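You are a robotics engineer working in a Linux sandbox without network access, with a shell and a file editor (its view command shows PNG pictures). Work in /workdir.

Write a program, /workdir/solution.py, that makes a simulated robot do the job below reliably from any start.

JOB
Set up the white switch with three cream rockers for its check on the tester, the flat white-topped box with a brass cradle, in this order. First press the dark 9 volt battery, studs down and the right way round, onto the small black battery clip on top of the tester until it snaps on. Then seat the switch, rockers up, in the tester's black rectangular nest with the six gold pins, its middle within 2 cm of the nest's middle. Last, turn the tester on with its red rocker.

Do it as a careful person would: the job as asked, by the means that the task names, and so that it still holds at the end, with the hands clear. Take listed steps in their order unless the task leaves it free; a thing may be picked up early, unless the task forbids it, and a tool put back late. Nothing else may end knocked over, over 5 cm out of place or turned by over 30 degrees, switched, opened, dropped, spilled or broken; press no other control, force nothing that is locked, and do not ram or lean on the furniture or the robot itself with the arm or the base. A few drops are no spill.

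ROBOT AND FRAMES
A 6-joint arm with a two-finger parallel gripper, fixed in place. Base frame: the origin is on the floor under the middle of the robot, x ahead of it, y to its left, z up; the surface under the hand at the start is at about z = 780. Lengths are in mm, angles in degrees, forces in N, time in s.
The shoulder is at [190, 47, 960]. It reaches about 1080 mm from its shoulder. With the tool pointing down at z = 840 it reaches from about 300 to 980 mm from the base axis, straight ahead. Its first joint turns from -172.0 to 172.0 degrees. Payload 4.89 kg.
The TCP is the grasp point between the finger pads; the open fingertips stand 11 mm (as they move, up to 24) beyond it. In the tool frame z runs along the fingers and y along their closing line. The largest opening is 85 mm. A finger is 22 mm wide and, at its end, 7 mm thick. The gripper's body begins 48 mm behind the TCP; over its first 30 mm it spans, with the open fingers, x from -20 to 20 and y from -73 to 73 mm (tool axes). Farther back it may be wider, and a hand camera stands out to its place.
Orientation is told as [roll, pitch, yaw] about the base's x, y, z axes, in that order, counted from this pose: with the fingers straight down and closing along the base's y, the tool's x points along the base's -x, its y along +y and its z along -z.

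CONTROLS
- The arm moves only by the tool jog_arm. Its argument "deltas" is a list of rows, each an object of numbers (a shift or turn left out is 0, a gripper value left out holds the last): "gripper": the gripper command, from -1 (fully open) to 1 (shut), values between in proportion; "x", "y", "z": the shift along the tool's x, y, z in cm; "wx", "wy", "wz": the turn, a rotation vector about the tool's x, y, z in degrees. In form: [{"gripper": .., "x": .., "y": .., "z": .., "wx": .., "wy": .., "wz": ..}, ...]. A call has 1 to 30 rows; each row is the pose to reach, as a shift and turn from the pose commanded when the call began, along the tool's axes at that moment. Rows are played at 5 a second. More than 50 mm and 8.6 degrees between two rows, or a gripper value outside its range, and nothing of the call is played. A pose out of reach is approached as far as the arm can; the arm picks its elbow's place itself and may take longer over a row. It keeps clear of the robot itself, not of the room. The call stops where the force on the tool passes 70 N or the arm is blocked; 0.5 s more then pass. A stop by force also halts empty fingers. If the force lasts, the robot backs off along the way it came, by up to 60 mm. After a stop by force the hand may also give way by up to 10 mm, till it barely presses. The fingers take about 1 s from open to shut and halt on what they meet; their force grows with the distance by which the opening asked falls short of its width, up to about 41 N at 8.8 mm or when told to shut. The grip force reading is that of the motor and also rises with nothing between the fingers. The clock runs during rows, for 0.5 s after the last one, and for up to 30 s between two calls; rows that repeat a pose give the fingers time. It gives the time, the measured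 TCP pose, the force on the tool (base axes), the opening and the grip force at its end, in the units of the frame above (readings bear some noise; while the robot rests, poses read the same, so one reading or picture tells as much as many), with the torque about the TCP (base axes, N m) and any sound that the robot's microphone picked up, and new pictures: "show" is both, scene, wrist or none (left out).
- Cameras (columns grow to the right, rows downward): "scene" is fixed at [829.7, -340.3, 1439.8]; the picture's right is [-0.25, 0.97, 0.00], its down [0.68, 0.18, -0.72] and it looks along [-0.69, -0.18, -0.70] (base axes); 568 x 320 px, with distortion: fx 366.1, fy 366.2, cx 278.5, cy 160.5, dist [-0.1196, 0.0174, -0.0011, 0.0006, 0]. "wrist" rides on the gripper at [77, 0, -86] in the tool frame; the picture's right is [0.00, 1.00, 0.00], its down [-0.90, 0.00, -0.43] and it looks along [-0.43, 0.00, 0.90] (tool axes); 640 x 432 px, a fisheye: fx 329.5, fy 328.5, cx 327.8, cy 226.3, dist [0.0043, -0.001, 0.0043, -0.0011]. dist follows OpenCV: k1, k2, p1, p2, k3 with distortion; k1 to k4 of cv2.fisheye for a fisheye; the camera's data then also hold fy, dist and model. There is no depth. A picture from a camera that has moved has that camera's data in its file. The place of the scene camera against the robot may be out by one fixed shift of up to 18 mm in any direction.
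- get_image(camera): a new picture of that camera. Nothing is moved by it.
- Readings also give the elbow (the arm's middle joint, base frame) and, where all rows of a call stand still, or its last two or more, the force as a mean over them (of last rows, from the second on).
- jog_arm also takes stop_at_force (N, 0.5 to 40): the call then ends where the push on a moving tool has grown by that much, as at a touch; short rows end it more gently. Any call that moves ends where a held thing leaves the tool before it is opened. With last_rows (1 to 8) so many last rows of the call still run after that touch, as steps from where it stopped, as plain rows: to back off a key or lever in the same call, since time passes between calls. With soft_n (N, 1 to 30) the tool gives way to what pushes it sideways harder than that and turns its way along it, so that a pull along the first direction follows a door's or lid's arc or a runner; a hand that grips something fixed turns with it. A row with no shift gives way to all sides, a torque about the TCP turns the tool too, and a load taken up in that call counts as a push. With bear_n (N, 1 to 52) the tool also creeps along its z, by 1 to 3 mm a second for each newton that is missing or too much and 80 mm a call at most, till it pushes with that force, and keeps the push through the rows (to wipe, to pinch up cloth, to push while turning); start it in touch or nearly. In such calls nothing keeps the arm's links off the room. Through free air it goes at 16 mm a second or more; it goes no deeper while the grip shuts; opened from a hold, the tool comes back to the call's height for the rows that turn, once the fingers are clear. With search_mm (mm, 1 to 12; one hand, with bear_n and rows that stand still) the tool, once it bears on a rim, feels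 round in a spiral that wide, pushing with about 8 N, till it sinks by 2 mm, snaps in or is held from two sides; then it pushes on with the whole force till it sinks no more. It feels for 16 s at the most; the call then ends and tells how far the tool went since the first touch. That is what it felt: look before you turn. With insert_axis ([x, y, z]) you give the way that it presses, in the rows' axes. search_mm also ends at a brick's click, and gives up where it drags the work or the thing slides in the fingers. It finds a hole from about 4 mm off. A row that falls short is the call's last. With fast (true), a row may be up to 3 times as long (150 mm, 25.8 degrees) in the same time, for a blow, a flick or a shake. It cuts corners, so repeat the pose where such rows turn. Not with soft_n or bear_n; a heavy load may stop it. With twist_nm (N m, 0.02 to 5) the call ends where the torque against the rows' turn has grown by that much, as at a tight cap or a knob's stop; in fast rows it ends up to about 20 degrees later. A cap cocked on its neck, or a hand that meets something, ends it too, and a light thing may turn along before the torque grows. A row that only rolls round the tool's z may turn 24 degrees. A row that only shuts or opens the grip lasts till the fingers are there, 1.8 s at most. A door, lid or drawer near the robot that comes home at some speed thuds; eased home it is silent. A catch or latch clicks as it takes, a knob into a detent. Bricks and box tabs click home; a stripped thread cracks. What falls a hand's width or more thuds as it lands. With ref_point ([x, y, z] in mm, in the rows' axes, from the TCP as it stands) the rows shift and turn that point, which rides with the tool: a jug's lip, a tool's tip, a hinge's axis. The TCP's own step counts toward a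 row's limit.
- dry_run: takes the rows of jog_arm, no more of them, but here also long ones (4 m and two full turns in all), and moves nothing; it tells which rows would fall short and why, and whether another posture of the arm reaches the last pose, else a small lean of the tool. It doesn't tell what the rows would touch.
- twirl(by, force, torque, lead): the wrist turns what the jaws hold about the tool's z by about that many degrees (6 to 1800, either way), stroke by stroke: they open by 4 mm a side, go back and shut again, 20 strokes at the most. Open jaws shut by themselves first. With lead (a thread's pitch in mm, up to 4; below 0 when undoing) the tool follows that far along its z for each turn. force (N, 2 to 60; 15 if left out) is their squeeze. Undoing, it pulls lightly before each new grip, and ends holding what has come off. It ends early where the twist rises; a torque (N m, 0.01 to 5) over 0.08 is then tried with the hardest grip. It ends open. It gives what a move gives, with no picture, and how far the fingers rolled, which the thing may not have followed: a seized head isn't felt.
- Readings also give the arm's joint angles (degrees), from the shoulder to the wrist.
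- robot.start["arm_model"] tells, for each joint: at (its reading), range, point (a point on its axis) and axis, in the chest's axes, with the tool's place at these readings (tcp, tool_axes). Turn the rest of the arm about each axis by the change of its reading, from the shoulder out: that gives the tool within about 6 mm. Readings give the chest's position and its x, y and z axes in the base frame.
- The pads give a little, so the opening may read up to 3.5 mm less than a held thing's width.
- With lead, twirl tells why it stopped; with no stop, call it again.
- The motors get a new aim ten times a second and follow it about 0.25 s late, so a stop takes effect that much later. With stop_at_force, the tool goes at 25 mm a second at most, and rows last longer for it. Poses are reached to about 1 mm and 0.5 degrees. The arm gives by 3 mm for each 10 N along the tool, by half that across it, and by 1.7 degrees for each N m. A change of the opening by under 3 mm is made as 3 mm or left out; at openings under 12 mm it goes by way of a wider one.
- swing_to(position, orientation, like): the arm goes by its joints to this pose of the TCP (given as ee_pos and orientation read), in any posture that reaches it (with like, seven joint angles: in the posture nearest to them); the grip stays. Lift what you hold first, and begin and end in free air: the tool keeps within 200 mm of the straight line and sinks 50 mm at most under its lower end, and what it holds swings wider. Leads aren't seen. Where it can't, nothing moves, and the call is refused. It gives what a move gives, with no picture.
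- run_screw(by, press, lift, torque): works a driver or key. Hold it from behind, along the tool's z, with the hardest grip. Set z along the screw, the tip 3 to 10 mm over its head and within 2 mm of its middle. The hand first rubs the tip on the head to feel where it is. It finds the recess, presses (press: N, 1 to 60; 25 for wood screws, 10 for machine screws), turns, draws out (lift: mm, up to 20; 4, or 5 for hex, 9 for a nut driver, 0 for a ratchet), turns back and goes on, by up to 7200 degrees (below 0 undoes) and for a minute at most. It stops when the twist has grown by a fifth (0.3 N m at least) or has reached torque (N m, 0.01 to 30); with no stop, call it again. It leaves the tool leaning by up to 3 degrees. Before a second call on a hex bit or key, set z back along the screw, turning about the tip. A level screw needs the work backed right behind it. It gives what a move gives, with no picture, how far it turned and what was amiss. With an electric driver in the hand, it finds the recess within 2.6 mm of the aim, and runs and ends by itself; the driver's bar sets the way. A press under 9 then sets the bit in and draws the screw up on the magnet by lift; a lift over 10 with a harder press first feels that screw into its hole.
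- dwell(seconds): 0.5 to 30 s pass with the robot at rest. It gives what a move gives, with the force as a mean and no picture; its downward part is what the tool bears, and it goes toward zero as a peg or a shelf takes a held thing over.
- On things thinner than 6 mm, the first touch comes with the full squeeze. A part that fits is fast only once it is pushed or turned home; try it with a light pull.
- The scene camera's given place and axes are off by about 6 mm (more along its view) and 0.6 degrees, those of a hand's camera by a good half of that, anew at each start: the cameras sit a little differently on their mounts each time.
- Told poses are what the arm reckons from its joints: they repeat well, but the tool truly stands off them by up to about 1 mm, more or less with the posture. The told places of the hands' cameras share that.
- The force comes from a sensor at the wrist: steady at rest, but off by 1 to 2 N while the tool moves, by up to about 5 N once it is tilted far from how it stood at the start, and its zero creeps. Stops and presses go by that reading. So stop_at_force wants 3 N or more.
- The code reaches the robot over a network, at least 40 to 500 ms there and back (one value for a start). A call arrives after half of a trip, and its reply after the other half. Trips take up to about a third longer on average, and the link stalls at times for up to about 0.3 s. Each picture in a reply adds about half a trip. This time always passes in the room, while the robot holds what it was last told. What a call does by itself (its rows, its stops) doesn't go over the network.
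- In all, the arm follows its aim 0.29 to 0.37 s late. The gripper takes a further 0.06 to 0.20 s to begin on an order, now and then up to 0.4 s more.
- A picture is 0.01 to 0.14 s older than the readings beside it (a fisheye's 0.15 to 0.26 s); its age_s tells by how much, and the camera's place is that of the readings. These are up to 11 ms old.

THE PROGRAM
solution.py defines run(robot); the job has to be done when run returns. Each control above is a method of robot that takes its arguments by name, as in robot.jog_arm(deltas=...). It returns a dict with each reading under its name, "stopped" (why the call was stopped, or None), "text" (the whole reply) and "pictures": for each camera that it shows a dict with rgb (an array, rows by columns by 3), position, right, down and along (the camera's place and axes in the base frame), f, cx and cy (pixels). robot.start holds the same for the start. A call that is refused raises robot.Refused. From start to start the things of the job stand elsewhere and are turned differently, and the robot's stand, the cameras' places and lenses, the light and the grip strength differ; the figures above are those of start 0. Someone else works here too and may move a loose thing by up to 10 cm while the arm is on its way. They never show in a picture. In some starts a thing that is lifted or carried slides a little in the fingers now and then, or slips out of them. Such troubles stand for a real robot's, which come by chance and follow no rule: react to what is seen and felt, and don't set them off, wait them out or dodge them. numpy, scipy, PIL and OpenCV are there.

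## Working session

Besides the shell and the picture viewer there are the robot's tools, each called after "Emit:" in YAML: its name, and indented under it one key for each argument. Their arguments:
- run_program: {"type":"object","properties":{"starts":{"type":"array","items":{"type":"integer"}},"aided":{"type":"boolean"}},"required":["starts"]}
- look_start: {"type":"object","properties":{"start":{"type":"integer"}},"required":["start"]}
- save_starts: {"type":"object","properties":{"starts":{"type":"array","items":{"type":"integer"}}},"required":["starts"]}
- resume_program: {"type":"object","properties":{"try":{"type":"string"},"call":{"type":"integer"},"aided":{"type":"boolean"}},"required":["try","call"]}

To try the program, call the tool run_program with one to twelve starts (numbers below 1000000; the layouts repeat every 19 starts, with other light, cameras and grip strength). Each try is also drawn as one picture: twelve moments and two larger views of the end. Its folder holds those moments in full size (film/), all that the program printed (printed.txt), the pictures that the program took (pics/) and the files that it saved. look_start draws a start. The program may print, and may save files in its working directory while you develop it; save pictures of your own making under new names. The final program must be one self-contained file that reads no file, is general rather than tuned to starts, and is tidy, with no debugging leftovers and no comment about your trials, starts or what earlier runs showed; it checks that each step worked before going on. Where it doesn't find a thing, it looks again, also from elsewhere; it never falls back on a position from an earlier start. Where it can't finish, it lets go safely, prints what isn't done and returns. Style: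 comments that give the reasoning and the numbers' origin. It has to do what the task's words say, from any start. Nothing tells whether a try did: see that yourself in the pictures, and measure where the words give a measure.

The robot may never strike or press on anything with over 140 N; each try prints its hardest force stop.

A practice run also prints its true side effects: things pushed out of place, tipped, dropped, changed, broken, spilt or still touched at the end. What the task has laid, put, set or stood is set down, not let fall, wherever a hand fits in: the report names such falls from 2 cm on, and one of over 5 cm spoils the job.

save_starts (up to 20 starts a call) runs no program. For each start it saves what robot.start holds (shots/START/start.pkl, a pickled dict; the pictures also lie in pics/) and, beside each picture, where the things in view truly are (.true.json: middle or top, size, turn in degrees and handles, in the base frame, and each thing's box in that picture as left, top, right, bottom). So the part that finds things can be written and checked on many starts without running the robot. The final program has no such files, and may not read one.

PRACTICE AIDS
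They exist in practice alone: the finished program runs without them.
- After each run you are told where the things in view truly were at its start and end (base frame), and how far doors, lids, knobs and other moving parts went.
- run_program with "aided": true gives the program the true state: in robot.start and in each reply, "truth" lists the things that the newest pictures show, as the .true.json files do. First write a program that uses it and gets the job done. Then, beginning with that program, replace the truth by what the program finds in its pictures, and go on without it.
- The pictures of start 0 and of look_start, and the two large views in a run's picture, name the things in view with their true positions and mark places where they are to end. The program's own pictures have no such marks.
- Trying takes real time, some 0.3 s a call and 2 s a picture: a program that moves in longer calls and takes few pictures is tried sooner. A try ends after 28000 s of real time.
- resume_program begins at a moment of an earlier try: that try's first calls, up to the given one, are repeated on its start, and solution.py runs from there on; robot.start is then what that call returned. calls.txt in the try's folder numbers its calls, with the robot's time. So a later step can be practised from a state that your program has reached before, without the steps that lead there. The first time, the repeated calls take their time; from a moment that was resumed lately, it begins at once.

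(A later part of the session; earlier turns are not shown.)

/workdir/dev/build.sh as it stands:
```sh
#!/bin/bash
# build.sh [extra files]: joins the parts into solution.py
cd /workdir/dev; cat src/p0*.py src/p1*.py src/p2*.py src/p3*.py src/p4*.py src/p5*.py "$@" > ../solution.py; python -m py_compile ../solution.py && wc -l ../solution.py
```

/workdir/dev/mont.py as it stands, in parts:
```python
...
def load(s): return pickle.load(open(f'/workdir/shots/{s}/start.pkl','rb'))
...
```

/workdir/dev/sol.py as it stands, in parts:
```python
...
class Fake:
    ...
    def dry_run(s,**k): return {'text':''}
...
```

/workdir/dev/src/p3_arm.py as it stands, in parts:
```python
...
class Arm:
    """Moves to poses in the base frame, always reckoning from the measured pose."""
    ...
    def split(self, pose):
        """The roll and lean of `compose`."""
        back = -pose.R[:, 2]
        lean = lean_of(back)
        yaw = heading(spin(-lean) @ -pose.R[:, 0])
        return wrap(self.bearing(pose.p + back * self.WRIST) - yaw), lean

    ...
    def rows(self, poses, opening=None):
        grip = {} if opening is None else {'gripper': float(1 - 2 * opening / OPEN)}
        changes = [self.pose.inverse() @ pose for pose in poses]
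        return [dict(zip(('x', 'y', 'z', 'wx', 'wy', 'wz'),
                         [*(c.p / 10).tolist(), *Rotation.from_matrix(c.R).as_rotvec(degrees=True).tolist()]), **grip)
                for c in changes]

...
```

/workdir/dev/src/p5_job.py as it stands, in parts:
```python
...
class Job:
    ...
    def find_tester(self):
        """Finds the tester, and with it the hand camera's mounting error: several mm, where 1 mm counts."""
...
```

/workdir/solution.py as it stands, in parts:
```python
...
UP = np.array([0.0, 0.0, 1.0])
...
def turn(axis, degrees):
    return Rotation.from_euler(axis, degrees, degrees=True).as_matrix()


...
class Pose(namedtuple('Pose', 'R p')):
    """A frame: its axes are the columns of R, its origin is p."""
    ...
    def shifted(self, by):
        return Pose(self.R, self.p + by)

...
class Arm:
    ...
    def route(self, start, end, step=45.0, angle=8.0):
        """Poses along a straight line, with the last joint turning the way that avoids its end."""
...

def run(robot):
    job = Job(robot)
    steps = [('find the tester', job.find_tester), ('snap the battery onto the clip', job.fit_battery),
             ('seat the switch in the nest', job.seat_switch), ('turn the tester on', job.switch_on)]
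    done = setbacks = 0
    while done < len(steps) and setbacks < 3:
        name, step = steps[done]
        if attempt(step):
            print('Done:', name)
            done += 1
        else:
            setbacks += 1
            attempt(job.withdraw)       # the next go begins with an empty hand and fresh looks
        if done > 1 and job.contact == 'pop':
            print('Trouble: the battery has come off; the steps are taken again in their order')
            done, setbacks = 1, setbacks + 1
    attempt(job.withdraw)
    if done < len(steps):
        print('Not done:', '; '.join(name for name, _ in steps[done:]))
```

Emit:
run_program:
  starts: [29,30,31,32,33,34,35,36,37,38]

```text
start 29: the program ran to its end; ended at 254 s after 114 calls; force stops 0; side effects: none; picture: runs/023_start29/film.png
truly, at the start (base frame, mm): continuity tester middle [483.0, -526.0, 810.0], turned -110.0 degrees; white triple switch middle [122.0, -664.0, 792.0], turned 177.0 degrees; tester nest top [514.0, -463.0, 816.0], turned -110.0 degrees; tester power switch middle [410.0, -589.0, 819.0], turned to -7.0 degrees (shut -7.0, open 7.0); 9 volt battery middle [250.0, -580.0, 803.0], turned 180.0 degrees; white switch third rocker middle [123.0, -645.0, 804.0], turned to 7.0 degrees (shut -7.0, open 7.0); white switch second rocker middle [122.0, -664.0, 804.0], turned to 7.0 degrees (shut -7.0, open 7.0); white switch first rocker middle [121.0, -683.0, 804.0], turned to -7.0 degrees (shut -7.0, open 7.0); short red wire middle [-16.0, -695.0, 782.0], turned 154.0 degrees; clear-handled screwdriver middle [195.0, -834.0, 788.0], turned -73.0 degrees; single-stripped white lead middle [237.0, -815.0, 782.0], turned 102.0 degrees; blue insulation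 offcut middle [52.0, -801.0, 782.0], turned 46.0 degrees; orange combination pliers middle [-45.0, -763.0, 789.0], turned -69.0 degrees; copper snippet middle [52.0, -808.0, 781.0], turned -146.0 degrees; copper snippet middle [64.0, -822.0, 781.0], turned 41.0 degrees; single-stripped blue lead middle [220.0, -862.0, 782.0], turned 89.0 degrees
truly, at the end (base frame, mm): continuity tester middle [483.0, -526.0, 810.0], turned -110.0 degrees; white triple switch middle [515.0, -464.0, 828.0], turned -110.0 degrees; tester nest top [514.0, -463.0, 816.0], turned -110.0 degrees; tester power switch middle [410.0, -589.0, 819.0], turned to 7.0 degrees (shut -7.0, open 7.0); white switch second rocker middle [515.0, -464.0, 840.0], turned to 7.0 degrees (shut -7.0, open 7.0); white switch third rocker middle [496.0, -457.0, 840.0], turned to 7.0 degrees (shut -7.0, open 7.0); white switch first rocker middle [533.0, -470.0, 840.0], turned to -7.0 degrees (shut -7.0, open 7.0); 9 volt battery middle [492.0, -622.0, 841.0], turned -110.0 degrees; cream surface socket middle [558.0, -799.0, 800.0], turned -174.0 degrees; single-stripped white lead middle [237.0, -815.0, 782.0], turned 102.0 degrees
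truly, parts that move: tester power switch turns from -7 (shut) to 7 (open) degrees: -7 at the start, -7 to 7 on the way, 7 at the end; white switch third rocker turns from -7 (shut) to 7 (open) degrees: 7 at the start, 7 to 7 on the way, 7 at the end; white switch second rocker turns from -7 (shut) to 7 (open) degrees: 7 at the start, 7 to 7 on the way, 7 at the end; white switch first rocker turns from -7 (shut) to 7 (open) degrees: -7 at the start, -7 to -7 on the way, -7 at the end; earth terminal screw turns from 0 (shut) to 540 (open) degrees: 0 at the start, 0 to 0 on the way, 0 at the end; live terminal screw turns from 0 (shut) to 540 (open) degrees: 0 at the start, 0 to 0 on the way, 0 at the end; neutral terminal screw turns from 0 (shut) to 540 (open) degrees: 0 at the start, 0 to 0 on the way, 0 at the end; lamp terminal screw turns from 0 (shut) to 540 (open) degrees: 0 at the start, 0 to 0 on the way, 0 at the end
Done: find the tester
Done: snap the battery onto the clip
Done: seat the switch in the nest
Done: turn the tester on

start 30: the program ran to its end; ended at 66 s after 39 calls; force stops 0; side effects: none; picture: runs/023_start30/film.png
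truly, at the start (base frame, mm): continuity tester middle [334.0, -516.0, 810.0], turned -103.0 degrees; white triple switch middle [425.0, -887.0, 792.0], turned 177.0 degrees; tester nest top [357.0, -450.0, 816.0], turned -103.0 degrees; tester power switch middle [268.0, -587.0, 819.0], turned to -7.0 degrees (shut -7.0, open 7.0); pliers handle middle [-125.0, -753.0, 789.0], turned to 0.0 degrees (shut 0.0, open 30.0); light blue cable middle [-159.0, -826.0, 788.0]; orange combination pliers middle [-95.0, -763.0, 789.0], turned -69.0 degrees; white cable middle [-200.0, -854.0, 792.0]; short red wire middle [-67.0, -695.0, 782.0], turned 154.0 degrees; dark blue cable middle [-210.0, -902.0, 783.0]; dark red cable middle [-239.0, -913.0, 788.0]; royal blue cable middle [-273.0, -952.0, 802.0]; black wire coil middle [-274.0, -954.0, 801.0]; royal blue wire coil middle [-260.0, -962.0, 804.0]; short red wire middle [-65.0, -920.0, 782.0], turned 177.0 degrees; white cable middle [-221.0, -979.0, 782.0]
truly, at the end (base frame, mm): continuity tester middle [334.0, -516.0, 810.0], turned -103.0 degrees; white triple switch middle [425.0, -887.0, 792.0], turned 177.0 degrees; tester nest top [357.0, -450.0, 816.0], turned -103.0 degrees; tester power switch middle [268.0, -587.0, 819.0], turned to -7.0 degrees (shut -7.0, open 7.0); pliers handle middle [-125.0, -753.0, 789.0], turned to 0.0 degrees (shut 0.0, open 30.0); light blue cable middle [-159.0, -826.0, 788.0]; orange combination pliers middle [-95.0, -763.0, 789.0], turned -69.0 degrees; white cable middle [-200.0, -854.0, 792.0]; short red wire middle [-67.0, -695.0, 782.0], turned 154.0 degrees; dark blue cable middle [-210.0, -902.0, 783.0]; dark red cable middle [-239.0, -913.0, 788.0]; royal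 blue cable middle [-273.0, -952.0, 802.0]; black wire coil middle [-274.0, -954.0, 801.0]; royal blue wire coil middle [-260.0, -962.0, 804.0]; short red wire middle [-65.0, -920.0, 782.0], turned 177.0 degrees; white cable middle [-221.0, -979.0, 782.0]
truly, parts that move: tester power switch turns from -7 (shut) to 7 (open) degrees: -7 at the start, -7 to -7 on the way, -7 at the end; pliers handle turns from 0 (shut) to 30 (open) degrees: 0 at the start, 0 to 0 on the way, 0 at the end
Trouble: row 1 steps farther than a row can; nothing moved
Trouble: row 1 steps farther than a row can; nothing moved
Trouble: row 1 steps farther than a row can; nothing moved
Not done: find the tester; snap the battery onto the clip; seat the switch in the nest; turn the tester on

start 31: the program ran to its end; ended at 188 s after 92 calls; force stops 0; side effects: none; picture: runs/023_start31/film.png
truly, at the start (base frame, mm): continuity tester middle [419.0, -442.0, 810.0], turned 141.0 degrees; white triple switch middle [58.0, -567.0, 792.0], turned 177.0 degrees; tester nest top [469.0, -492.0, 816.0], turned 141.0 degrees; tester power switch middle [383.0, -352.0, 819.0], turned to -7.0 degrees (shut -7.0, open 7.0); 9 volt battery middle [200.0, -480.0, 803.0], turned 180.0 degrees; white switch third rocker middle [59.0, -548.0, 804.0], turned to 7.0 degrees (shut -7.0, open 7.0); white switch second rocker middle [58.0, -567.0, 804.0], turned to 7.0 degrees (shut -7.0, open 7.0); white switch first rocker middle [57.0, -586.0, 804.0], turned to -7.0 degrees (shut -7.0, open 7.0); single-stripped white lead middle [187.0, -715.0, 782.0], turned 102.0 degrees; clear-handled screwdriver middle [145.0, -734.0, 788.0], turned -73.0 degrees; single-stripped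 blue lead middle [170.0, -762.0, 782.0], turned 89.0 degrees; half-stripped blue wire middle [139.0, -796.0, 782.0], turned 94.0 degrees; cream surface socket middle [508.0, -699.0, 800.0], turned -174.0 degrees; hooked white wire middle [224.0, -811.0, 782.0], turned 29.0 degrees; short white wire middle [230.0, -859.0, 828.0], turned -143.0 degrees; short white wire middle [216.0, -856.0, 822.0], turned -147.0 degrees
truly, at the end (base frame, mm): continuity tester middle [419.0, -442.0, 810.0], turned 141.0 degrees; white triple switch middle [469.0, -491.0, 828.0], turned 141.0 degrees; tester nest top [469.0, -492.0, 816.0], turned 141.0 degrees; tester power switch middle [383.0, -352.0, 819.0], turned to 7.0 degrees (shut -7.0, open 7.0); white switch second rocker middle [469.0, -491.0, 840.0], turned to 7.0 degrees (shut -7.0, open 7.0); white switch third rocker middle [481.0, -476.0, 840.0], turned to 7.0 degrees (shut -7.0, open 7.0); white switch first rocker middle [457.0, -507.0, 840.0], turned to -7.0 degrees (shut -7.0, open 7.0); 9 volt battery middle [326.0, -419.0, 841.0], turned 142.0 degrees; cream surface socket middle [508.0, -699.0, 800.0], turned -174.0 degrees; single-stripped white lead middle [187.0, -715.0, 782.0], turned 102.0 degrees
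truly, parts that move: tester power switch turns from -7 (shut) to 7 (open) degrees: -7 at the start, -7 to 7 on the way, 7 at the end; white switch third rocker turns from -7 (shut) to 7 (open) degrees: 7 at the start, 7 to 7 on the way, 7 at the end; white switch second rocker turns from -7 (shut) to 7 (open) degrees: 7 at the start, 7 to 7 on the way, 7 at the end; white switch first rocker turns from -7 (shut) to 7 (open) degrees: -7 at the start, -7 to -7 on the way, -7 at the end; pliers handle turns from 0 (shut) to 30 (open) degrees: 0 at the start, 0 to 0 on the way, 0 at the end
Done: find the tester
Done: snap the battery onto the clip
Done: seat the switch in the nest
Done: turn the tester on

start 32: the program ran to its end; ended at 190 s after 92 calls; force stops 0; side effects: none; picture: runs/023_start32/film.png
truly, at the start (base frame, mm): continuity tester middle [478.0, -496.0, 810.0], turned 154.0 degrees; white triple switch middle [380.0, -792.0, 792.0], turned 177.0 degrees; tester nest top [537.0, -534.0, 816.0], turned 154.0 degrees; tester power switch middle [424.0, -416.0, 819.0], turned to -7.0 degrees (shut -7.0, open 7.0)
truly, at the end (base frame, mm): continuity tester middle [478.0, -496.0, 810.0], turned 154.0 degrees; white triple switch middle [537.0, -534.0, 828.0], turned 154.0 degrees; tester nest top [538.0, -534.0, 816.0], turned 154.0 degrees; tester power switch middle [424.0, -416.0, 819.0], turned to 7.0 degrees (shut -7.0, open 7.0); white switch second rocker middle [537.0, -534.0, 840.0], turned to 7.0 degrees (shut -7.0, open 7.0); white switch third rocker middle [546.0, -516.0, 840.0], turned to 7.0 degrees (shut -7.0, open 7.0); white switch first rocker middle [529.0, -551.0, 840.0], turned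 to -7.0 degrees (shut -7.0, open 7.0); 9 volt battery middle [382.0, -494.0, 841.0], turned 154.0 degrees; cream surface socket middle [558.0, -799.0, 800.0], turned -174.0 degrees
truly, parts that move: tester power switch turns from -7 (shut) to 7 (open) degrees: -7 at the start, -7 to 7 on the way, 7 at the end; white switch third rocker turns from -7 (shut) to 7 (open) degrees: 7 at the start, 7 to 7 on the way, 7 at the end; white switch second rocker turns from -7 (shut) to 7 (open) degrees: 7 at the start, 7 to 7 on the way, 7 at the end; white switch first rocker turns from -7 (shut) to 7 (open) degrees: -7 at the start, -7 to -7 on the way, -7 at the end; live terminal screw turns from 0 (shut) to 540 (open) degrees: 0 at the start, 0 to 0 on the way, 0 at the end; earth terminal screw turns from 0 (shut) to 540 (open) degrees: 0 at the start, 0 to 0 on the way, 0 at the end; lamp terminal screw turns from 0 (shut) to 540 (open) degrees: 0 at the start, 0 to 0 on the way, 0 at the end; pliers handle turns from 0 (shut) to 30 (open) degrees: 0 at the start, 0 to 0 on the way, 0 at the end
Done: find the tester
Done: snap the battery onto the clip
Done: seat the switch in the nest
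Done: turn the tester on

start 33: the program ran to its end; ended at 282 s after 115 calls; force stops 0; side effects: none; picture: runs/023_start33/film.png
truly, at the start (base frame, mm): continuity tester middle [562.0, -439.0, 810.0], turned -153.0 degrees; white triple switch middle [338.0, -732.0, 792.0], turned 177.0 degrees; tester nest top [628.0, -413.0, 816.0], turned -153.0 degrees; tester power switch middle [466.0, -435.0, 819.0], turned to -7.0 degrees (shut -7.0, open 7.0); cream surface socket middle [508.0, -699.0, 800.0], turned -174.0 degrees; 9 volt battery middle [200.0, -480.0, 803.0], turned 180.0 degrees; white switch third rocker middle [339.0, -713.0, 804.0], turned to 7.0 degrees (shut -7.0, open 7.0); white switch second rocker middle [338.0, -732.0, 804.0], turned to 7.0 degrees (shut -7.0, open 7.0); white switch first rocker middle [337.0, -751.0, 804.0], turned to -7.0 degrees (shut -7.0, open 7.0)
truly, at the end (base frame, mm): continuity tester middle [562.0, -439.0, 810.0], turned -153.0 degrees; white triple switch middle [628.0, -414.0, 828.0], turned -153.0 degrees; tester nest top [628.0, -413.0, 816.0], turned -153.0 degrees; tester power switch middle [466.0, -436.0, 819.0], turned to 7.0 degrees (shut -7.0, open 7.0); white switch second rocker middle [628.0, -414.0, 840.0], turned to 7.0 degrees (shut -7.0, open 7.0); white switch third rocker middle [619.0, -396.0, 840.0], turned to 7.0 degrees (shut -7.0, open 7.0); white switch first rocker middle [637.0, -431.0, 840.0], turned to -7.0 degrees (shut -7.0, open 7.0); 9 volt battery middle [504.0, -515.0, 841.0], turned -152.0 degrees; cream surface socket middle [508.0, -699.0, 800.0], turned -174.0 degrees; tall blue housing middle [835.0, -615.0, 812.0],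 turned 166.0 degrees
truly, parts that move: tester power switch turns from -7 (shut) to 7 (open) degrees: -7 at the start, -7 to 7 on the way, 7 at the end; white switch third rocker turns from -7 (shut) to 7 (open) degrees: 7 at the start, 7 to 7 on the way, 7 at the end; white switch second rocker turns from -7 (shut) to 7 (open) degrees: 7 at the start, 7 to 7 on the way, 7 at the end; white switch first rocker turns from -7 (shut) to 7 (open) degrees: -7 at the start, -7 to -7 on the way, -7 at the end; neutral terminal screw turns from 0 (shut) to 540 (open) degrees: 0 at the start, 0 to 0 on the way, 0 at the end; earth terminal screw turns from 0 (shut) to 540 (open) degrees: 0 at the start, 0 to 0 on the way, 0 at the end; sprung contact pin slides from 0 (shut) to 2 (open) mm: -0 at the start, -0 to -0 on the way, -0 at the end; pliers handle turns from 0 (shut) to 30 (open) degrees: 0 at the start, 0 to 0 on the way, 0 at the end
Done: find the tester
Done: snap the battery onto the clip
Done: seat the switch in the nest
Done: turn the tester on

start 34: the program ran to its end; ended at 278 s after 120 calls; force stops 0; side effects: none; picture: runs/023_start34/film.png
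truly, at the start (base frame, mm): continuity tester middle [528.0, -455.0, 810.0], turned 54.0 degrees; white triple switch middle [369.0, -734.0, 792.0], turned 177.0 degrees; tester nest top [481.0, -508.0, 816.0], turned 54.0 degrees; tester power switch middle [615.0, -414.0, 819.0], turned to -7.0 degrees (shut -7.0, open 7.0); 9 volt battery middle [300.0, -530.0, 803.0], turned 180.0 degrees; white switch third rocker middle [370.0, -715.0, 804.0], turned to 7.0 degrees (shut -7.0, open 7.0); white switch second rocker middle [369.0, -734.0, 804.0], turned to 7.0 degrees (shut -7.0, open 7.0); clear-handled screwdriver middle [245.0, -784.0, 788.0], turned -73.0 degrees; single-stripped white lead middle [287.0, -765.0, 782.0], turned 102.0 degrees; white switch first rocker middle [368.0, -753.0, 804.0], turned to -7.0 degrees (shut -7.0, open 7.0); single-stripped blue lead middle [270.0, -812.0, 782.0], turned 89.0 degrees; blue insulation offcut middle [102.0, -751.0, 782.0], turned 46.0 degrees; copper snippet middle [114.0, -772.0, 781.0], turned 41.0 degrees; copper snippet middle [102.0, -758.0, 781.0], turned -146.0 degrees; short red wire middle [34.0, -645.0, 782.0], turned 154.0 degrees; red insulation offcut middle [151.0, -806.0, 782.0], turned 52.0 degrees
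truly, at the end (base frame, mm): continuity tester middle [527.0, -454.0, 810.0], turned 54.0 degrees; white triple switch middle [480.0, -506.0, 828.0], turned -126.0 degrees; tester nest top [480.0, -506.0, 816.0], turned 54.0 degrees; tester power switch middle [614.0, -413.0, 819.0], turned to 7.0 degrees (shut -7.0, open 7.0); white switch second rocker middle [480.0, -506.0, 840.0], turned to 7.0 degrees (shut -7.0, open 7.0); white switch first rocker middle [496.0, -517.0, 840.0], turned to -7.0 degrees (shut -7.0, open 7.0); white switch third rocker middle [464.0, -495.0, 840.0], turned to 7.0 degrees (shut -7.0, open 7.0); 9 volt battery middle [544.0, -359.0, 841.0], turned 54.0 degrees; cream surface socket middle [608.0, -749.0, 800.0], turned -174.0 degrees
truly, parts that move: tester power switch turns from -7 (shut) to 7 (open) degrees: -7 at the start, -7 to 7 on the way, 7 at the end; white switch third rocker turns from -7 (shut) to 7 (open) degrees: 7 at the start, 7 to 7 on the way, 7 at the end; white switch second rocker turns from -7 (shut) to 7 (open) degrees: 7 at the start, 7 to 7 on the way, 7 at the end; white switch first rocker turns from -7 (shut) to 7 (open) degrees: -7 at the start, -7 to -7 on the way, -7 at the end; sprung contact pin slides from 0 (shut) to 2 (open) mm: -0 at the start, -0 to -0 on the way, -0 at the end; pliers handle turns from 0 (shut) to 30 (open) degrees: 0 at the start, 0 to 0 on the way, 0 at the end
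Done: find the tester
Done: snap the battery onto the clip
Done: seat the switch in the nest
Done: turn the tester on

start 35: the program ran to its end; ended at 263 s after 121 calls; force stops 0; side effects: none; picture: runs/023_start35/film.png
truly, at the start (base frame, mm): continuity tester middle [521.0, -470.0, 810.0], turned 47.0 degrees; white triple switch middle [117.0, -742.0, 792.0], turned 177.0 degrees; tester nest top [468.0, -516.0, 816.0], turned 47.0 degrees; tester power switch middle [613.0, -440.0, 819.0], turned to -7.0 degrees (shut -7.0, open 7.0); 9 volt battery middle [250.0, -530.0, 803.0], turned 180.0 degrees; white switch third rocker middle [118.0, -723.0, 804.0], turned to 7.0 degrees (shut -7.0, open 7.0); single-stripped white lead middle [237.0, -765.0, 782.0], turned 102.0 degrees; clear-handled screwdriver middle [195.0, -784.0, 788.0], turned -73.0 degrees; white switch second rocker middle [117.0, -742.0, 804.0], turned to 7.0 degrees (shut -7.0, open 7.0); white switch first rocker middle [116.0, -761.0, 804.0], turned to -7.0 degrees (shut -7.0, open 7.0); single-stripped blue lead middle [220.0, -812.0, 782.0], turned 89.0 degrees; half-stripped blue wire middle [189.0, -846.0, 782.0], turned 94.0 degrees; blue insulation offcut middle [52.0, -751.0, 782.0], turned 46.0 degrees; copper snippet middle [64.0, -772.0, 781.0], turned 41.0 degrees; copper snippet middle [52.0, -758.0, 781.0], turned -146.0 degrees; hooked white wire middle [274.0, -861.0, 782.0], turned 29.0 degrees
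truly, at the end (base frame, mm): continuity tester middle [521.0, -469.0, 810.0], turned 48.0 degrees; white triple switch middle [468.0, -516.0, 828.0], turned -133.0 degrees; tester nest top [468.0, -516.0, 816.0], turned 48.0 degrees; tester power switch middle [613.0, -439.0, 819.0], turned to 7.0 degrees (shut -7.0, open 7.0); white switch second rocker middle [468.0, -516.0, 840.0], turned to 7.0 degrees (shut -7.0, open 7.0); white switch first rocker middle [482.0, -529.0, 840.0], turned to -7.0 degrees (shut -7.0, open 7.0); white switch third rocker middle [453.0, -503.0, 840.0], turned to 7.0 degrees (shut -7.0, open 7.0); 9 volt battery middle [549.0, -377.0, 841.0], turned 48.0 degrees; cream surface socket middle [558.0, -749.0, 800.0], turned -174.0 degrees
truly, parts that move: tester power switch turns from -7 (shut) to 7 (open) degrees: -7 at the start, -7 to 7 on the way, 7 at the end; white switch third rocker turns from -7 (shut) to 7 (open) degrees: 7 at the start, 7 to 7 on the way, 7 at the end; white switch second rocker turns from -7 (shut) to 7 (open) degrees: 7 at the start, 7 to 7 on the way, 7 at the end; white switch first rocker turns from -7 (shut) to 7 (open) degrees: -7 at the start, -7 to -7 on the way, -7 at the end; pliers handle turns from 0 (shut) to 30 (open) degrees: 0 at the start, 0 to 0 on the way, 0 at the end; sprung contact pin slides from 0 (shut) to 2 (open) mm: -0 at the start, -0 to -0 on the way, -0 at the end
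Done: find the tester
Done: snap the battery onto the clip
Done: seat the switch in the nest
Done: turn the tester on

start 36: the program ran to its end; ended at 218 s after 92 calls; force stops 0; side effects: none; picture: runs/023_start36/film.png
truly, at the start (base frame, mm): continuity tester middle [512.0, -423.0, 810.0], turned -110.0 degrees; white triple switch middle [394.0, -744.0, 792.0], turned 177.0 degrees; tester nest top [543.0, -360.0, 816.0], turned -110.0 degrees; tester power switch middle [438.0, -485.0, 819.0], turned to -7.0 degrees (shut -7.0, open 7.0); 9 volt battery middle [200.0, -480.0, 803.0], turned 180.0 degrees; single-stripped white lead middle [187.0, -715.0, 782.0], turned 102.0 degrees; clear-handled screwdriver middle [145.0, -734.0, 788.0], turned -73.0 degrees; white switch third rocker middle [395.0, -725.0, 804.0], turned to 7.0 degrees (shut -7.0, open 7.0); white switch second rocker middle [394.0, -744.0, 804.0], turned to 7.0 degrees (shut -7.0, open 7.0)
truly, at the end (base frame, mm): continuity tester middle [512.0, -423.0, 810.0], turned -110.0 degrees; white triple switch middle [544.0, -360.0, 828.0], turned -110.0 degrees; tester nest top [543.0, -360.0, 816.0], turned -110.0 degrees; tester power switch middle [438.0, -485.0, 819.0], turned to 7.0 degrees (shut -7.0, open 7.0); white switch second rocker middle [544.0, -360.0, 840.0], turned to 7.0 degrees (shut -7.0, open 7.0); white switch third rocker middle [525.0, -354.0, 840.0], turned to 7.0 degrees (shut -7.0, open 7.0); white switch first rocker middle [562.0, -367.0, 840.0], turned to -7.0 degrees (shut -7.0, open 7.0); 9 volt battery middle [520.0, -519.0, 841.0], turned -110.0 degrees; cream surface socket middle [508.0, -699.0, 800.0],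 turned -174.0 degrees; tall blue housing middle [835.0, -615.0, 812.0], turned 166.0 degrees
truly, parts that move: tester power switch turns from -7 (shut) to 7 (open) degrees: -7 at the start, -7 to 7 on the way, 7 at the end; white switch third rocker turns from -7 (shut) to 7 (open) degrees: 7 at the start, 7 to 7 on the way, 7 at the end; white switch second rocker turns from -7 (shut) to 7 (open) degrees: 7 at the start, 7 to 7 on the way, 7 at the end; white switch first rocker turns from -7 (shut) to 7 (open) degrees: -7 at the start, -7 to -7 on the way, -7 at the end; earth terminal screw turns from 0 (shut) to 540 (open) degrees: 0 at the start, 0 to 0 on the way, 0 at the end; neutral terminal screw turns from 0 (shut) to 540 (open) degrees: 0 at the start, 0 to 0 on the way, 0 at the end; live terminal screw turns from 0 (shut) to 540 (open) degrees: 0 at the start, 0 to 0 on the way, 0 at the end; feed terminal screw turns from 0 (shut) to 540 (open) degrees: 0 at the start, 0 to 0 on the way, 0 at the end
Done: find the tester
Done: snap the battery onto the clip
Done: seat the switch in the nest
Done: turn the tester on

start 37: the program ran to its end; ended at 281 s after 128 calls; force stops 0; side effects: none; picture: runs/023_start37/film.png
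truly, at the start (base frame, mm): continuity tester middle [416.0, -422.0, 810.0], turned 156.0 degrees; white triple switch middle [372.0, -675.0, 792.0], turned 177.0 degrees; tester nest top [477.0, -458.0, 816.0], turned 156.0 degrees; tester power switch middle [359.0, -344.0, 819.0], turned to -7.0 degrees (shut -7.0, open 7.0)
truly, at the end (base frame, mm): continuity tester middle [415.0, -422.0, 810.0], turned 156.0 degrees; white triple switch middle [476.0, -458.0, 828.0], turned 155.0 degrees; tester nest top [476.0, -458.0, 816.0], turned 156.0 degrees; tester power switch middle [358.0, -344.0, 819.0], turned to 7.0 degrees (shut -7.0, open 7.0); white switch second rocker middle [476.0, -458.0, 840.0], turned to 7.0 degrees (shut -7.0, open 7.0); white switch third rocker middle [484.0, -440.0, 840.0], turned to 7.0 degrees (shut -7.0, open 7.0); white switch first rocker middle [467.0, -476.0, 840.0], turned to -7.0 degrees (shut -7.0, open 7.0); 9 volt battery middle [319.0, -424.0, 841.0], turned 156.0 degrees; cream surface socket middle [558.0, -749.0, 800.0], turned -174.0 degrees
truly, parts that move: tester power switch turns from -7 (shut) to 7 (open) degrees: -7 at the start, -7 to 7 on the way, 7 at the end; white switch third rocker turns from -7 (shut) to 7 (open) degrees: 7 at the start, 7 to 7 on the way, 7 at the end; white switch second rocker turns from -7 (shut) to 7 (open) degrees: 7 at the start, 7 to 7 on the way, 7 at the end; white switch first rocker turns from -7 (shut) to 7 (open) degrees: -7 at the start, -7 to -7 on the way, -7 at the end; earth terminal screw turns from 0 (shut) to 540 (open) degrees: 0 at the start, 0 to 0 on the way, 0 at the end; neutral terminal screw turns from 0 (shut) to 540 (open) degrees: 0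 at the start, 0 to 0 on the way, 0 at the end; lamp terminal screw turns from 0 (shut) to 540 (open) degrees: 0 at the start, 0 to 0 on the way, 0 at the end; feed terminal screw turns from 0 (shut) to 540 (open) degrees: 0 at the start, 0 to 0 on the way, 0 at the end
Done: find the tester
Done: snap the battery onto the clip
Done: seat the switch in the nest
Done: turn the tester on

start 38: the program ran to its end; ended at 219 s after 91 calls; force stops 0; side effects: none; picture: runs/023_start38/film.png
truly, at the start (base frame, mm): continuity tester middle [385.0, -480.0, 810.0], turned -140.0 degrees; white triple switch middle [322.0, -699.0, 792.0], turned 177.0 degrees; tester nest top [443.0, -440.0, 816.0], turned -140.0 degrees; tester power switch middle [290.0, -498.0, 819.0], turned to -7.0 degrees (shut -7.0, open 7.0); 9 volt battery middle [200.0, -530.0, 803.0], turned 180.0 degrees; white switch third rocker middle [323.0, -680.0, 804.0], turned to 7.0 degrees (shut -7.0, open 7.0)
truly, at the end (base frame, mm): continuity tester middle [385.0, -480.0, 810.0], turned -140.0 degrees; white triple switch middle [443.0, -440.0, 828.0], turned -140.0 degrees; tester nest top [443.0, -440.0, 816.0], turned -140.0 degrees; tester power switch middle [290.0, -498.0, 819.0], turned to 7.0 degrees (shut -7.0, open 7.0); white switch second rocker middle [443.0, -440.0, 840.0], turned to 7.0 degrees (shut -7.0, open 7.0); white switch third rocker middle [431.0, -425.0, 840.0], turned to 7.0 degrees (shut -7.0, open 7.0); white switch first rocker middle [456.0, -455.0, 840.0], turned to -7.0 degrees (shut -7.0, open 7.0); 9 volt battery middle [345.0, -567.0, 841.0], turned -139.0 degrees; earth terminal screw middle [506.0, -728.0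, 809.0], turned to 0.0 degrees (shut 0.0, open 540.0); live terminal screw middle [498.0, -740.0, 809.0], turned to 0.0 degrees (shut 0.0, open 540.0); neutral terminal screw middle [516.0, -738.0, 809.0], turned to 0.0 degrees (shut 0.0, open 540.0); cream surface socket middle [508.0, -749.0, 800.0], turned -174.0 degrees; lamp terminal screw middle [509.0, -763.0, 809.0], turned to 0.0 degrees (shut 0.0, open 540.0); feed terminal screw middle [519.0, -762.0, 809.0], turned to 0.0 degrees (shut 0.0, open 540.0); single-stripped white lead middle [187.0, -765.0, 782.0], turned 102.0 degrees; clear-handled screwdriver middle [145.0, -784.0, 788.0], turned -73.0 degrees
truly, parts that move: tester power switch turns from -7 (shut) to 7 (open) degrees: -7 at the start, -7 to 7 on the way, 7 at the end; white switch third rocker turns from -7 (shut) to 7 (open) degrees: 7 at the start, 7 to 7 on the way, 7 at the end; white switch second rocker turns from -7 (shut) to 7 (open) degrees: 7 at the start, 7 to 7 on the way, 7 at the end; white switch first rocker turns from -7 (shut) to 7 (open) degrees: -7 at the start, -7 to -7 on the way, -7 at the end; sprung contact pin slides from 0 (shut) to 2 (open) mm: -0 at the start, -0 to -0 on the way, -0 at the end; pliers handle turns from 0 (shut) to 30 (open) degrees: 0 at the start, 0 to 0 on the way, 0 at the end; earth terminal screw turns from 0 (shut) to 540 (open) degrees: 0 at the start, 0 to 0 on the way, 0 at the end; live terminal screw turns from 0 (shut) to 540 (open) degrees: 0 at the start, 0 to 0 on the way, 0 at the end
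Done: find the tester
Done: snap the battery onto the clip
Done: seat the switch in the nest
Done: turn the tester on
```

View /workdir/runs/023_start30/film.png

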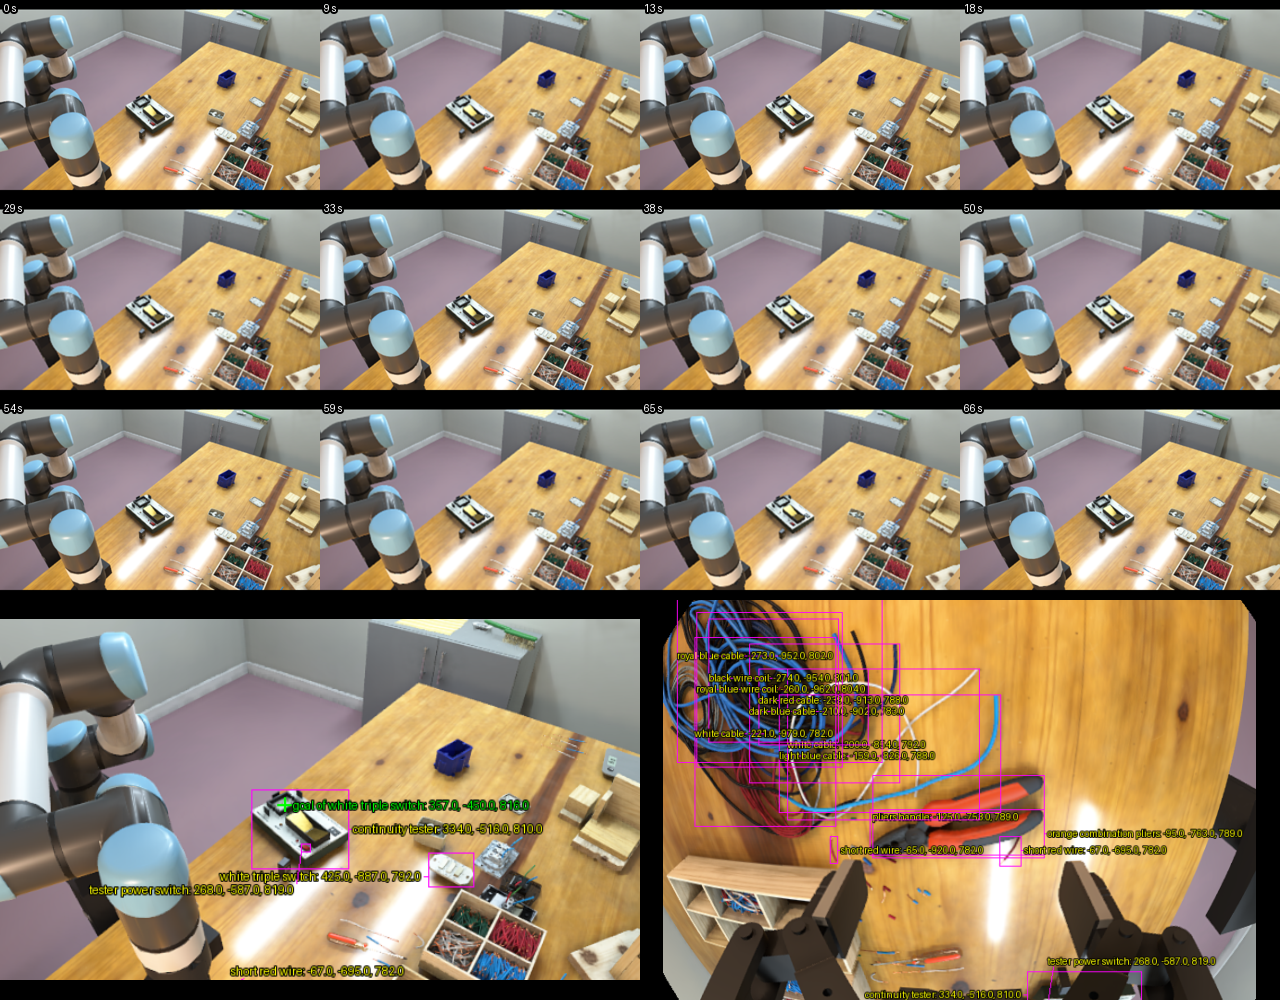

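```bash
cd /workdir/runs/023_start30 && cat calls.txt | cut -c1-200; ls pics; cat printed.txt
```

```text
1 9.0 s jog_arm
2 9.2 s get_image
3 10.5 s jog_arm
4 10.7 s get_image
5 12.0 s jog_arm
6 12.3 s get_image
7 12.7 s get_image
8 17.8 s jog_arm
9 19.2 s jog_arm
10 20.7 s jog_arm
11 21.0 s get_image
12 29.1 s jog_arm
13 29.3 s get_image
14 30.6 s jog_arm
15 30.9 s get_image
16 32.1 s jog_arm
17 32.4 s get_image
18 32.8 s get_image
19 38.4 s jog_arm
20 39.8 s jog_arm
21 41.3 s jog_arm
22 41.6 s get_image
23 50.0 s jog_arm
24 50.3 s get_image
25 51.6 s jog_arm
26 51.9 s get_image
27 53.1 s jog_arm
28 53.4 s get_image
29 53.8 s get_image
30 59.2 s jog_arm
31 60.7 s jog_arm
32 62.2 s jog_arm
33 62.5 s get_image
34 63.9 s jog_arm
35 65.5 s jog_arm
36 65.7 s get_image
000_scene.json
000_scene.png
000_wrist.json
000_wrist.png
003_wrist.json
003_wrist.png
005_wrist.json
005_wrist.png
007_wrist.json
007_wrist.png
008_scene.json
008_scene.png
014_wrist.json
014_wrist.png
017_wrist.json
017_wrist.png
019_wrist.json
019_wrist.png
021_wrist.json
021_wrist.png
022_scene.json
022_scene.png
028_wrist.json
028_wrist.png
031_wrist.json
031_wrist.png
033_wrist.json
033_wrist.png
035_wrist.json
035_wrist.png
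036_scene.json
036_scene.png
042_wrist.json
042_wrist.png
046_wrist.json
046_wrist.png
Trouble: row 1 steps farther than a row can; nothing moved
Trouble: row 1 steps farther than a row can; nothing moved
Trouble: row 1 steps farther than a row can; nothing moved
Not done: find the tester; snap the battery onto the clip; seat the switch in the nest; turn the tester on
```

Emit:
save_starts:
  starts: [30]

```text
shots/30: start.pkl, pics/000_scene.true.json, pics/000_wrist.true.json
```

```bash
cd /workdir/dev && python -c "
from sol import *
for n in (30,11):
    s=pickle.load(open(f'/workdir/shots/{n}/start.pkl','rb'))
    print(n,{k:v for k,v in s.items() if k not in ('pictures','text','arm_model','truth')})
    a=Arm(Fake(n)); print(a.shoulder,a.split(a.pose), s['arm_model']['range'])
for n in range(19):
    s=pickle.load(open(f'/workdir/shots/{n}/start.pkl','rb')); a=Arm(Fake(n)); print(n,s['ee_pos'],s['orientation'],s['joint angles'],a.shoulder,round(a.split(a.pose)[0]))
"
cat > e6.py <<'EOF'


_oj6 = Arm.jog
def _jog6(self, rows, **o):
    try: r = _oj6(self, rows, **o)
    except Exception as e:
        print('REFUSED', self.reading['ee_pos'], self.reading['orientation'], rows[:2]); raise SystemExit
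    print(len(rows), self.reading['text'][:900]); return r
Arm.jog = _jog6
def experiment(robot):
    job = Job(robot)
    try: job.find_tester()
    except SystemExit: pass
EOF
./build.sh src/debug.py e6.py
```

```text
30 {'stopped': None, 'clock': 0.0, 'ee_pos': [-186.0, -753.4, 996.6], 'orientation': [-0.1, 0.0, -0.1], 'wrist_force': [0.0, 0.0, 0.0], 'torque': [0.0, 0.0, 0.0], 'gripper_width': 85.1, 'finger_force': 0.1, 'joint angles': [-117.8, 43.1, 0.0, 51.7, 94.8, 90.0, -117.8], 'elbow': [-69.1, -260.0, 1270.9], 'chest position': [0.0, 0.1, 959.9], 'chest axes': [[1.0, -0.0004, 0.0], [0.0004, 1.0, 0.0], [0.0, 0.0, 1.0]]}
[ 60.    0.1 959.9] (np.float64(-117.67746931562668), array([-0.1,  0. ,  0. ])) [[-170.0, 170.0], [-95.0, 112.0], [0.0, 0.0], [2.0, 164.0], [-66.0, 273.0], [-170.0, 170.0], [-175.0, 175.0]]
11 {'stopped': None, 'clock': 0.0, 'ee_pos': [155.2, -583.5, 1052.7], 'orientation': [-0.1, 0.0, 0.0], 'wrist_force': [0.0, 0.0, 0.0], 'torque': [0.0, 0.0, 0.0], 'gripper_width': 85.1, 'finger_force': 0.0, 'joint angles': [-93.8, 12.5, 0.0, 89.3, 101.9, 90.0, -93.9], 'elbow': [60.9, -92.2, 1375.1], 'chest position': [0.1, -0.1, 959.9], 'chest axes': [[1.0, 0.0, 0.0], [0.0, 1.0, 0.0], [0.0, 0.0, 1.0]]}
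[ 60.1  -0.1 959.9] (np.float64(-93.77739651261044), array([-0.1, -0. ,  0. ])) [[-170.0, 170.0], [-95.0, 112.0], [0.0, 0.0], [2.0, 164.0], [-66.0, 273.0], [-170.0, 170.0], [-175.0, 175.0]]
0 [334.6, -369.9, 1029.3] [0.0, 0.0, 0.0] [-70.3, -4.7, 0.0, 111.3, 106.6, 90.0, -70.3] [ 60.   -0.1 960. ] -70
1 [519.3, -240.1, 1029.0] [0.0, 0.0, 0.0] [-42.5, 3.4, 0.0, 103.4, 106.8, 90.0, -42.5] [ 60.   -0.  959.9] -43
2 [329.2, -451.3, 1018.7] [0.1, 0.0, 0.0] [-73.9, 4.9, 0.0, 103.4, 108.2, 90.0, -73.9] [ 59.8   0.  960. ] -74
3 [-140.6, -762.8, 1053.4] [0.0, 0.0, 0.0] [-114.5, 42.3, 0.0, 44.6, 86.9, 90.0, -114.5] [ 60.    0.1 960.2] -114
4 [79.4, -553.6, 1067.3] [0.1, 0.0, 0.0] [-102.0, 7.1, 0.0, 93.5, 100.5, 90.0, -102.0] [ 60.    0.2 960. ] -102
5 [436.9, -342.6, 1035.1] [0.0, 0.0, 0.1] [-57.5, 1.9, 0.0, 104.0, 106.0, 90.0, -57.7] [ 59.9   0.  960. ] -58
6 [-19.0, -560.1, 1029.8] [0.0, 0.0, 0.0] [-111.7, 9.8, 0.0, 96.0, 105.9, 90.0, -111.7] [ 59.9   0.3 959.9] -112
7 [61.2, -478.2, 1076.2] [0.0, 0.0, 0.1] [-106.1, -3.7, 0.0, 103.4, 99.7, 90.0, -106.2] [ 59.9  -0.1 959.9] -106
8 [190.3, -445.5, 1031.6] [0.0, -0.1, 0.1] [-90.5, -4.3, 0.0, 110.7, 106.4, 89.9, -90.6] [ 60.    0.  959.9] -91
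9 [500.0, -340.9, 1015.9] [0.0, 0.0, 0.0] [-51.7, 9.1, 0.0, 98.9, 108.0, 90.0, -51.7] [ 60.   -0.1 960. ] -52
10 [135.4, -409.6, 1098.4] [0.0, 0.1, 0.0] [-98.3, -13.1, 0.0, 108.0, 94.9, 90.1, -98.3] [ 60.1   0.  960.2] -98
11 [155.2, -583.5, 1052.7] [-0.1, 0.0, 0.0] [-93.8, 12.5, 0.0, 89.3, 101.9, 90.0, -93.9] [ 60.1  -0.1 959.9] -94
12 [98.0, -562.4, 1053.7] [0.0, 0.0, 0.0] [-99.9, 8.7, 0.0, 93.7, 102.4, 90.0, -99.9] [ 59.7  -0.1 960.2] -100
13 [104.2, -550.8, 1119.7] [-0.1, 0.0, 0.0] [-99.4, 6.0, 0.0, 87.1, 93.2, 90.0, -99.4] [ 59.9   0.2 960. ] -99
14 [98.3, -548.6, 1113.4] [-0.1, 0.0, 0.0] [-100.1, 5.7, 0.0, 88.3, 94.1, 90.0, -100.1] [ 60.    0.2 960.1] -100
15 [436.5, -343.2, 1114.2] [0.0, 0.0, 0.0] [-57.6, 0.1, 0.0, 94.1, 94.2, 90.0, -57.6] [ 59.9   0.  960. ] -58
16 [96.2, -569.5, 1094.9] [0.1, 0.0, -0.1] [-99.9, 8.9, 0.0, 87.4, 96.2, 90.0, -99.8] [ 59.8   0.  960. ] -100
17 [437.7, -392.9, 1082.0] [0.0, 0.1, 0.0] [-60.3, 5.5, 0.0, 93.2, 98.7, 90.1, -60.3] [ 60.    0.1 960.1] -60
18 [52.0, -622.5, 1016.7] [0.0, 0.0, 0.0] [-103.2, 17.9, 0.0, 87.8, 105.7, 90.0, -103.2] [ 60.   -0.2 960.2] -103
1564 ../solution.py
```

Emit:
run_program:
  starts: [30]
  aided: true

```text
start 30: the program ran to its end; ended at 16 s after 9 calls; force stops 0; side effects: none; picture: runs/025_start30/film.png
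truly, at the start (base frame, mm): continuity tester middle [334.0, -516.0, 810.0], turned -103.0 degrees; white triple switch middle [425.0, -887.0, 792.0], turned 177.0 degrees; tester nest top [357.0, -450.0, 816.0], turned -103.0 degrees; tester power switch middle [268.0, -587.0, 819.0], turned to -7.0 degrees (shut -7.0, open 7.0); pliers handle middle [-125.0, -753.0, 789.0], turned to 0.0 degrees (shut 0.0, open 30.0); light blue cable middle [-159.0, -826.0, 788.0]; orange combination pliers middle [-95.0, -763.0, 789.0], turned -69.0 degrees; white cable middle [-200.0, -854.0, 792.0]; short red wire middle [-67.0, -695.0, 782.0], turned 154.0 degrees; dark blue cable middle [-210.0, -902.0, 783.0]; dark red cable middle [-239.0, -913.0, 788.0]; royal blue cable middle [-273.0, -952.0, 802.0]; black wire coil middle [-274.0, -954.0, 801.0]; royal blue wire coil middle [-260.0, -962.0, 804.0]; short red wire middle [-65.0, -920.0, 782.0], turned 177.0 degrees; white cable middle [-221.0, -979.0, 782.0]
truly, at the end (base frame, mm): continuity tester middle [334.0, -516.0, 810.0], turned -103.0 degrees; white triple switch middle [425.0, -887.0, 792.0], turned 177.0 degrees; tester nest top [357.0, -450.0, 816.0], turned -103.0 degrees; tester power switch middle [268.0, -587.0, 819.0], turned to -7.0 degrees (shut -7.0, open 7.0); pliers handle middle [-125.0, -753.0, 789.0], turned to 0.0 degrees (shut 0.0, open 30.0); light blue cable middle [-159.0, -826.0, 788.0]; orange combination pliers middle [-95.0, -763.0, 789.0], turned -69.0 degrees; white cable middle [-200.0, -854.0, 792.0]; short red wire middle [-67.0, -695.0, 782.0], turned 154.0 degrees; dark blue cable middle [-210.0, -902.0, 783.0]; dark red cable middle [-239.0, -913.0, 788.0]; royal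 blue cable middle [-273.0, -952.0, 802.0]; black wire coil middle [-274.0, -954.0, 801.0]; royal blue wire coil middle [-260.0, -962.0, 804.0]; short red wire middle [-65.0, -920.0, 782.0], turned 177.0 degrees; white cable middle [-221.0, -979.0, 782.0]
truly, parts that move: tester power switch turns from -7 (shut) to 7 (open) degrees: -7 at the start, -7 to -7 on the way, -7 at the end; pliers handle turns from 0 (shut) to 30 (open) degrees: 0 at the start, 0 to 0 on the way, 0 at the end
03, 0.01, -0.01]
gripper_width: 85.1
finger_force: 0.1
joint angles: [-117.6, 42.6, 0.0, 52.4, 95.0, 90.0, -117.5]
elbow: [-67.1, -258.0, 1273.0]
out of reach, approached as far as the arm can: row 1 (row 1: the arm would meet the robot's body; short by 40.0 mm and 1.0 degrees)
joints allow a turn about the tool's z of: [290.0, -50.0]
chest position: [0.0, 0.1, 959.9]
chest axes: [[1.0, 0.0, 0.0], [0.0, 1.0, 0.0], [0.0, 0.0, 1.0]]
16 clock: 9.0
ee_pos: [-182.0, -752.0, 997.5]
orientation: [-0.1, 0.0, -0.1]
wrist_force: [0.1, -0.3, -0.4]
torque: [0.03, 0.02, -0.01]
gripper_width: 85.1
finger_force: 0.1
joint angles: [-117.6, 42.6, 0.0, 52.3, 95.0, 90.0, -117.5]
elbow: [-67.1, -258.0, 1273.0]
out of reach, approached as far as the arm can: row 1 (row 1: the arm would meet the robot's body; short by 44.0 mm and 1.0 degrees)
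joints allow a turn about the tool's z of: [290.0, -50.0]
chest position: [0.0, 0.1, 959.9]
chest axes: [[1.0, 0.0, 0.0], [0.0, 1.0, 0.0], [0.0, 0.0, 1.0]]
18 clock: 10.5
ee_pos: [-182.0, -751.9, 997.5]
orientation: [-0.1, 0.0, -0.1]
wrist_force: [-0.2, -0.1, -0.3]
torque: [0.01, -0.02, -0.01]
gripper_width: 85.1
finger_force: 0.2
joint angles: [-117.6, 42.6, 0.0, 52.3, 95.0, 90.0, -117.5]
elbow: [-67.1, -258.0, 1273.0]
out of reach, approached as far as the arm can: row 1 (row 1: the arm would meet the robot's body; short by 13.0 mm and 8.0 degrees)
joints allow a turn about the tool's z of: [290.0, -50.0]
chest position: [0.0, 0.1, 959.9]
chest axes: [[1.0, 0.0, 0.0], [0.0, 1.0, 0.0], [0.0, 0.0, 1.0]]
20 clock: 15.7
ee_pos: [-182.0, -752.0, 997.5]
orientation: [-0.1, 0.0, -0.1]
wrist_force: [0.2, -0.1, -0.2]
torque: [0.01, 0.04, -0.01]
gripper_width: 85.1
finger_force: 0.1
joint angles: [-117.6, 42.6, 0.0, 52.3, 95.0, 90.0, -117.5]
elbow: [-67.1, -258.0, 1273.0]
out of reach, approached as far as the arm can: row 1 (row 1: the arm would meet the robot's body; short by 21.0 mm and 7.0 degrees)
joints allow a turn about the tool's z of: [290.0, -50.0]
chest position: [0.0, 0.1, 959.9]
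chest axes: [[1.0, 0.0, 0.0], [0.0, 1.0, 0.0], [0.0, 0.0, 1.0]]
REFUSED [-182.0, -752.0, 997.5] [-0.1, 0.0, -0.1] [{'x': 21.058720919829387, 'y': 35.85711950216013, 'z': -8.312595108589676, 'wx': -0.03332292772813537, 'wy': 0.13242843022407916, 'wz': 151.75176426577815, 'gripper': -1.0}, {'x': 21.058720919829387, 'y': 35.85711950216013, 'z': -8.312595108589676, 'wx': -0.03332292772813537, 'wy': 0.13242843022407916, 'wz': 151.75176426577815, 'gripper': -1.0}]
```

```bash
cd /workdir/dev && grep -c SHORT ../runs/0*/dbg.txt | grep -v ":0"; python -c "
from sol import *
for n in (30,11,3,0):
    s=pickle.load(open(f'/workdir/shots/{n}/start.pkl','rb'))
    print(n,s['pictures']['scene']['position'],s['pictures']['scene']['along'])
print(s['arm_model'])
"
cat > e6.py <<'EOF'


def experiment(robot):
    arm = Arm(robot); p = arm.pose
    def probe(name, pose):
        t = robot.dry_run(deltas=arm.rows(arm.route(p, pose, 20, 8)))['text']
        print(name, '|', t.replace('\n', ' ')[:230])
    for name, d in (('+x', X), ('-x', -X), ('+y', Y), ('-y', -Y), ('+z', UP), ('-z', -UP)):
        probe(name, p.shifted(100 * d))
    for a in (-30, 30): probe(f'roll{a}', Pose(turn('z', a) @ p.R, p.p))
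    probe('far', Pose(p.R, np.array([300., -500, 1060])))
EOF
./build.sh e6.py; sed -i 's/^def run(robot):/def run_(robot):/; s/^def experiment/def run/' ../solution.py
```

```text
../runs/018_start16/dbg.txt:4
../runs/021_start21/dbg.txt:2
../runs/025_start30/dbg.txt:4
30 [ -299.2 -1042.7  1583.1] [ 0.6  0.5 -0.6]
11 [ 911.  -734.6 1434.3] [-0.8  0.1 -0.6]
3 [ 320.9  -52.9 1577.4] [-0.1 -0.6 -0.8]
0 [ 829.7 -340.3 1439.8] [-0.7 -0.2 -0.7]
{'at': [-70.29, -4.71, 0.0, 111.34, 106.65, 90.02, -70.29], 'range': [[-170.0, 170.0], [-95.0, 112.0], [0.0, 0.0], [2.0, 164.0], [-66.0, 273.0], [-170.0, 170.0], [-175.0, 175.0]], 'point': [[60.0, 0.0, 0.0], [189.9, 46.5, 0.0], [189.9, 46.5, 0.0], [54.8, 35.2, 423.6], [181.5, -318.4, 311.3], [301.1, -275.6, 311.3], [334.8, -369.7, 211.3]], 'axis': [[0.0, 0.0, 1.0], [0.9414, 0.3372, 0.0], [0.0, 0.0, 0.0], [0.9414, 0.3372, 0.0], [-0.9414, -0.3372, 0.0], [-0.3372, 0.9414, -0.0001], [-0.0003, -0.0002, -1.0]], 'slides': [False, False, False, False, False, False, False], 'tcp': [334.7, -369.8, 69.3], 'tool_axes': [[-1.0, -0.0001, 0.0003], [-0.0001, 1.0, -0.0002], [-0.0003, -0.0002, -1.0]]}
1471 ../solution.py
```

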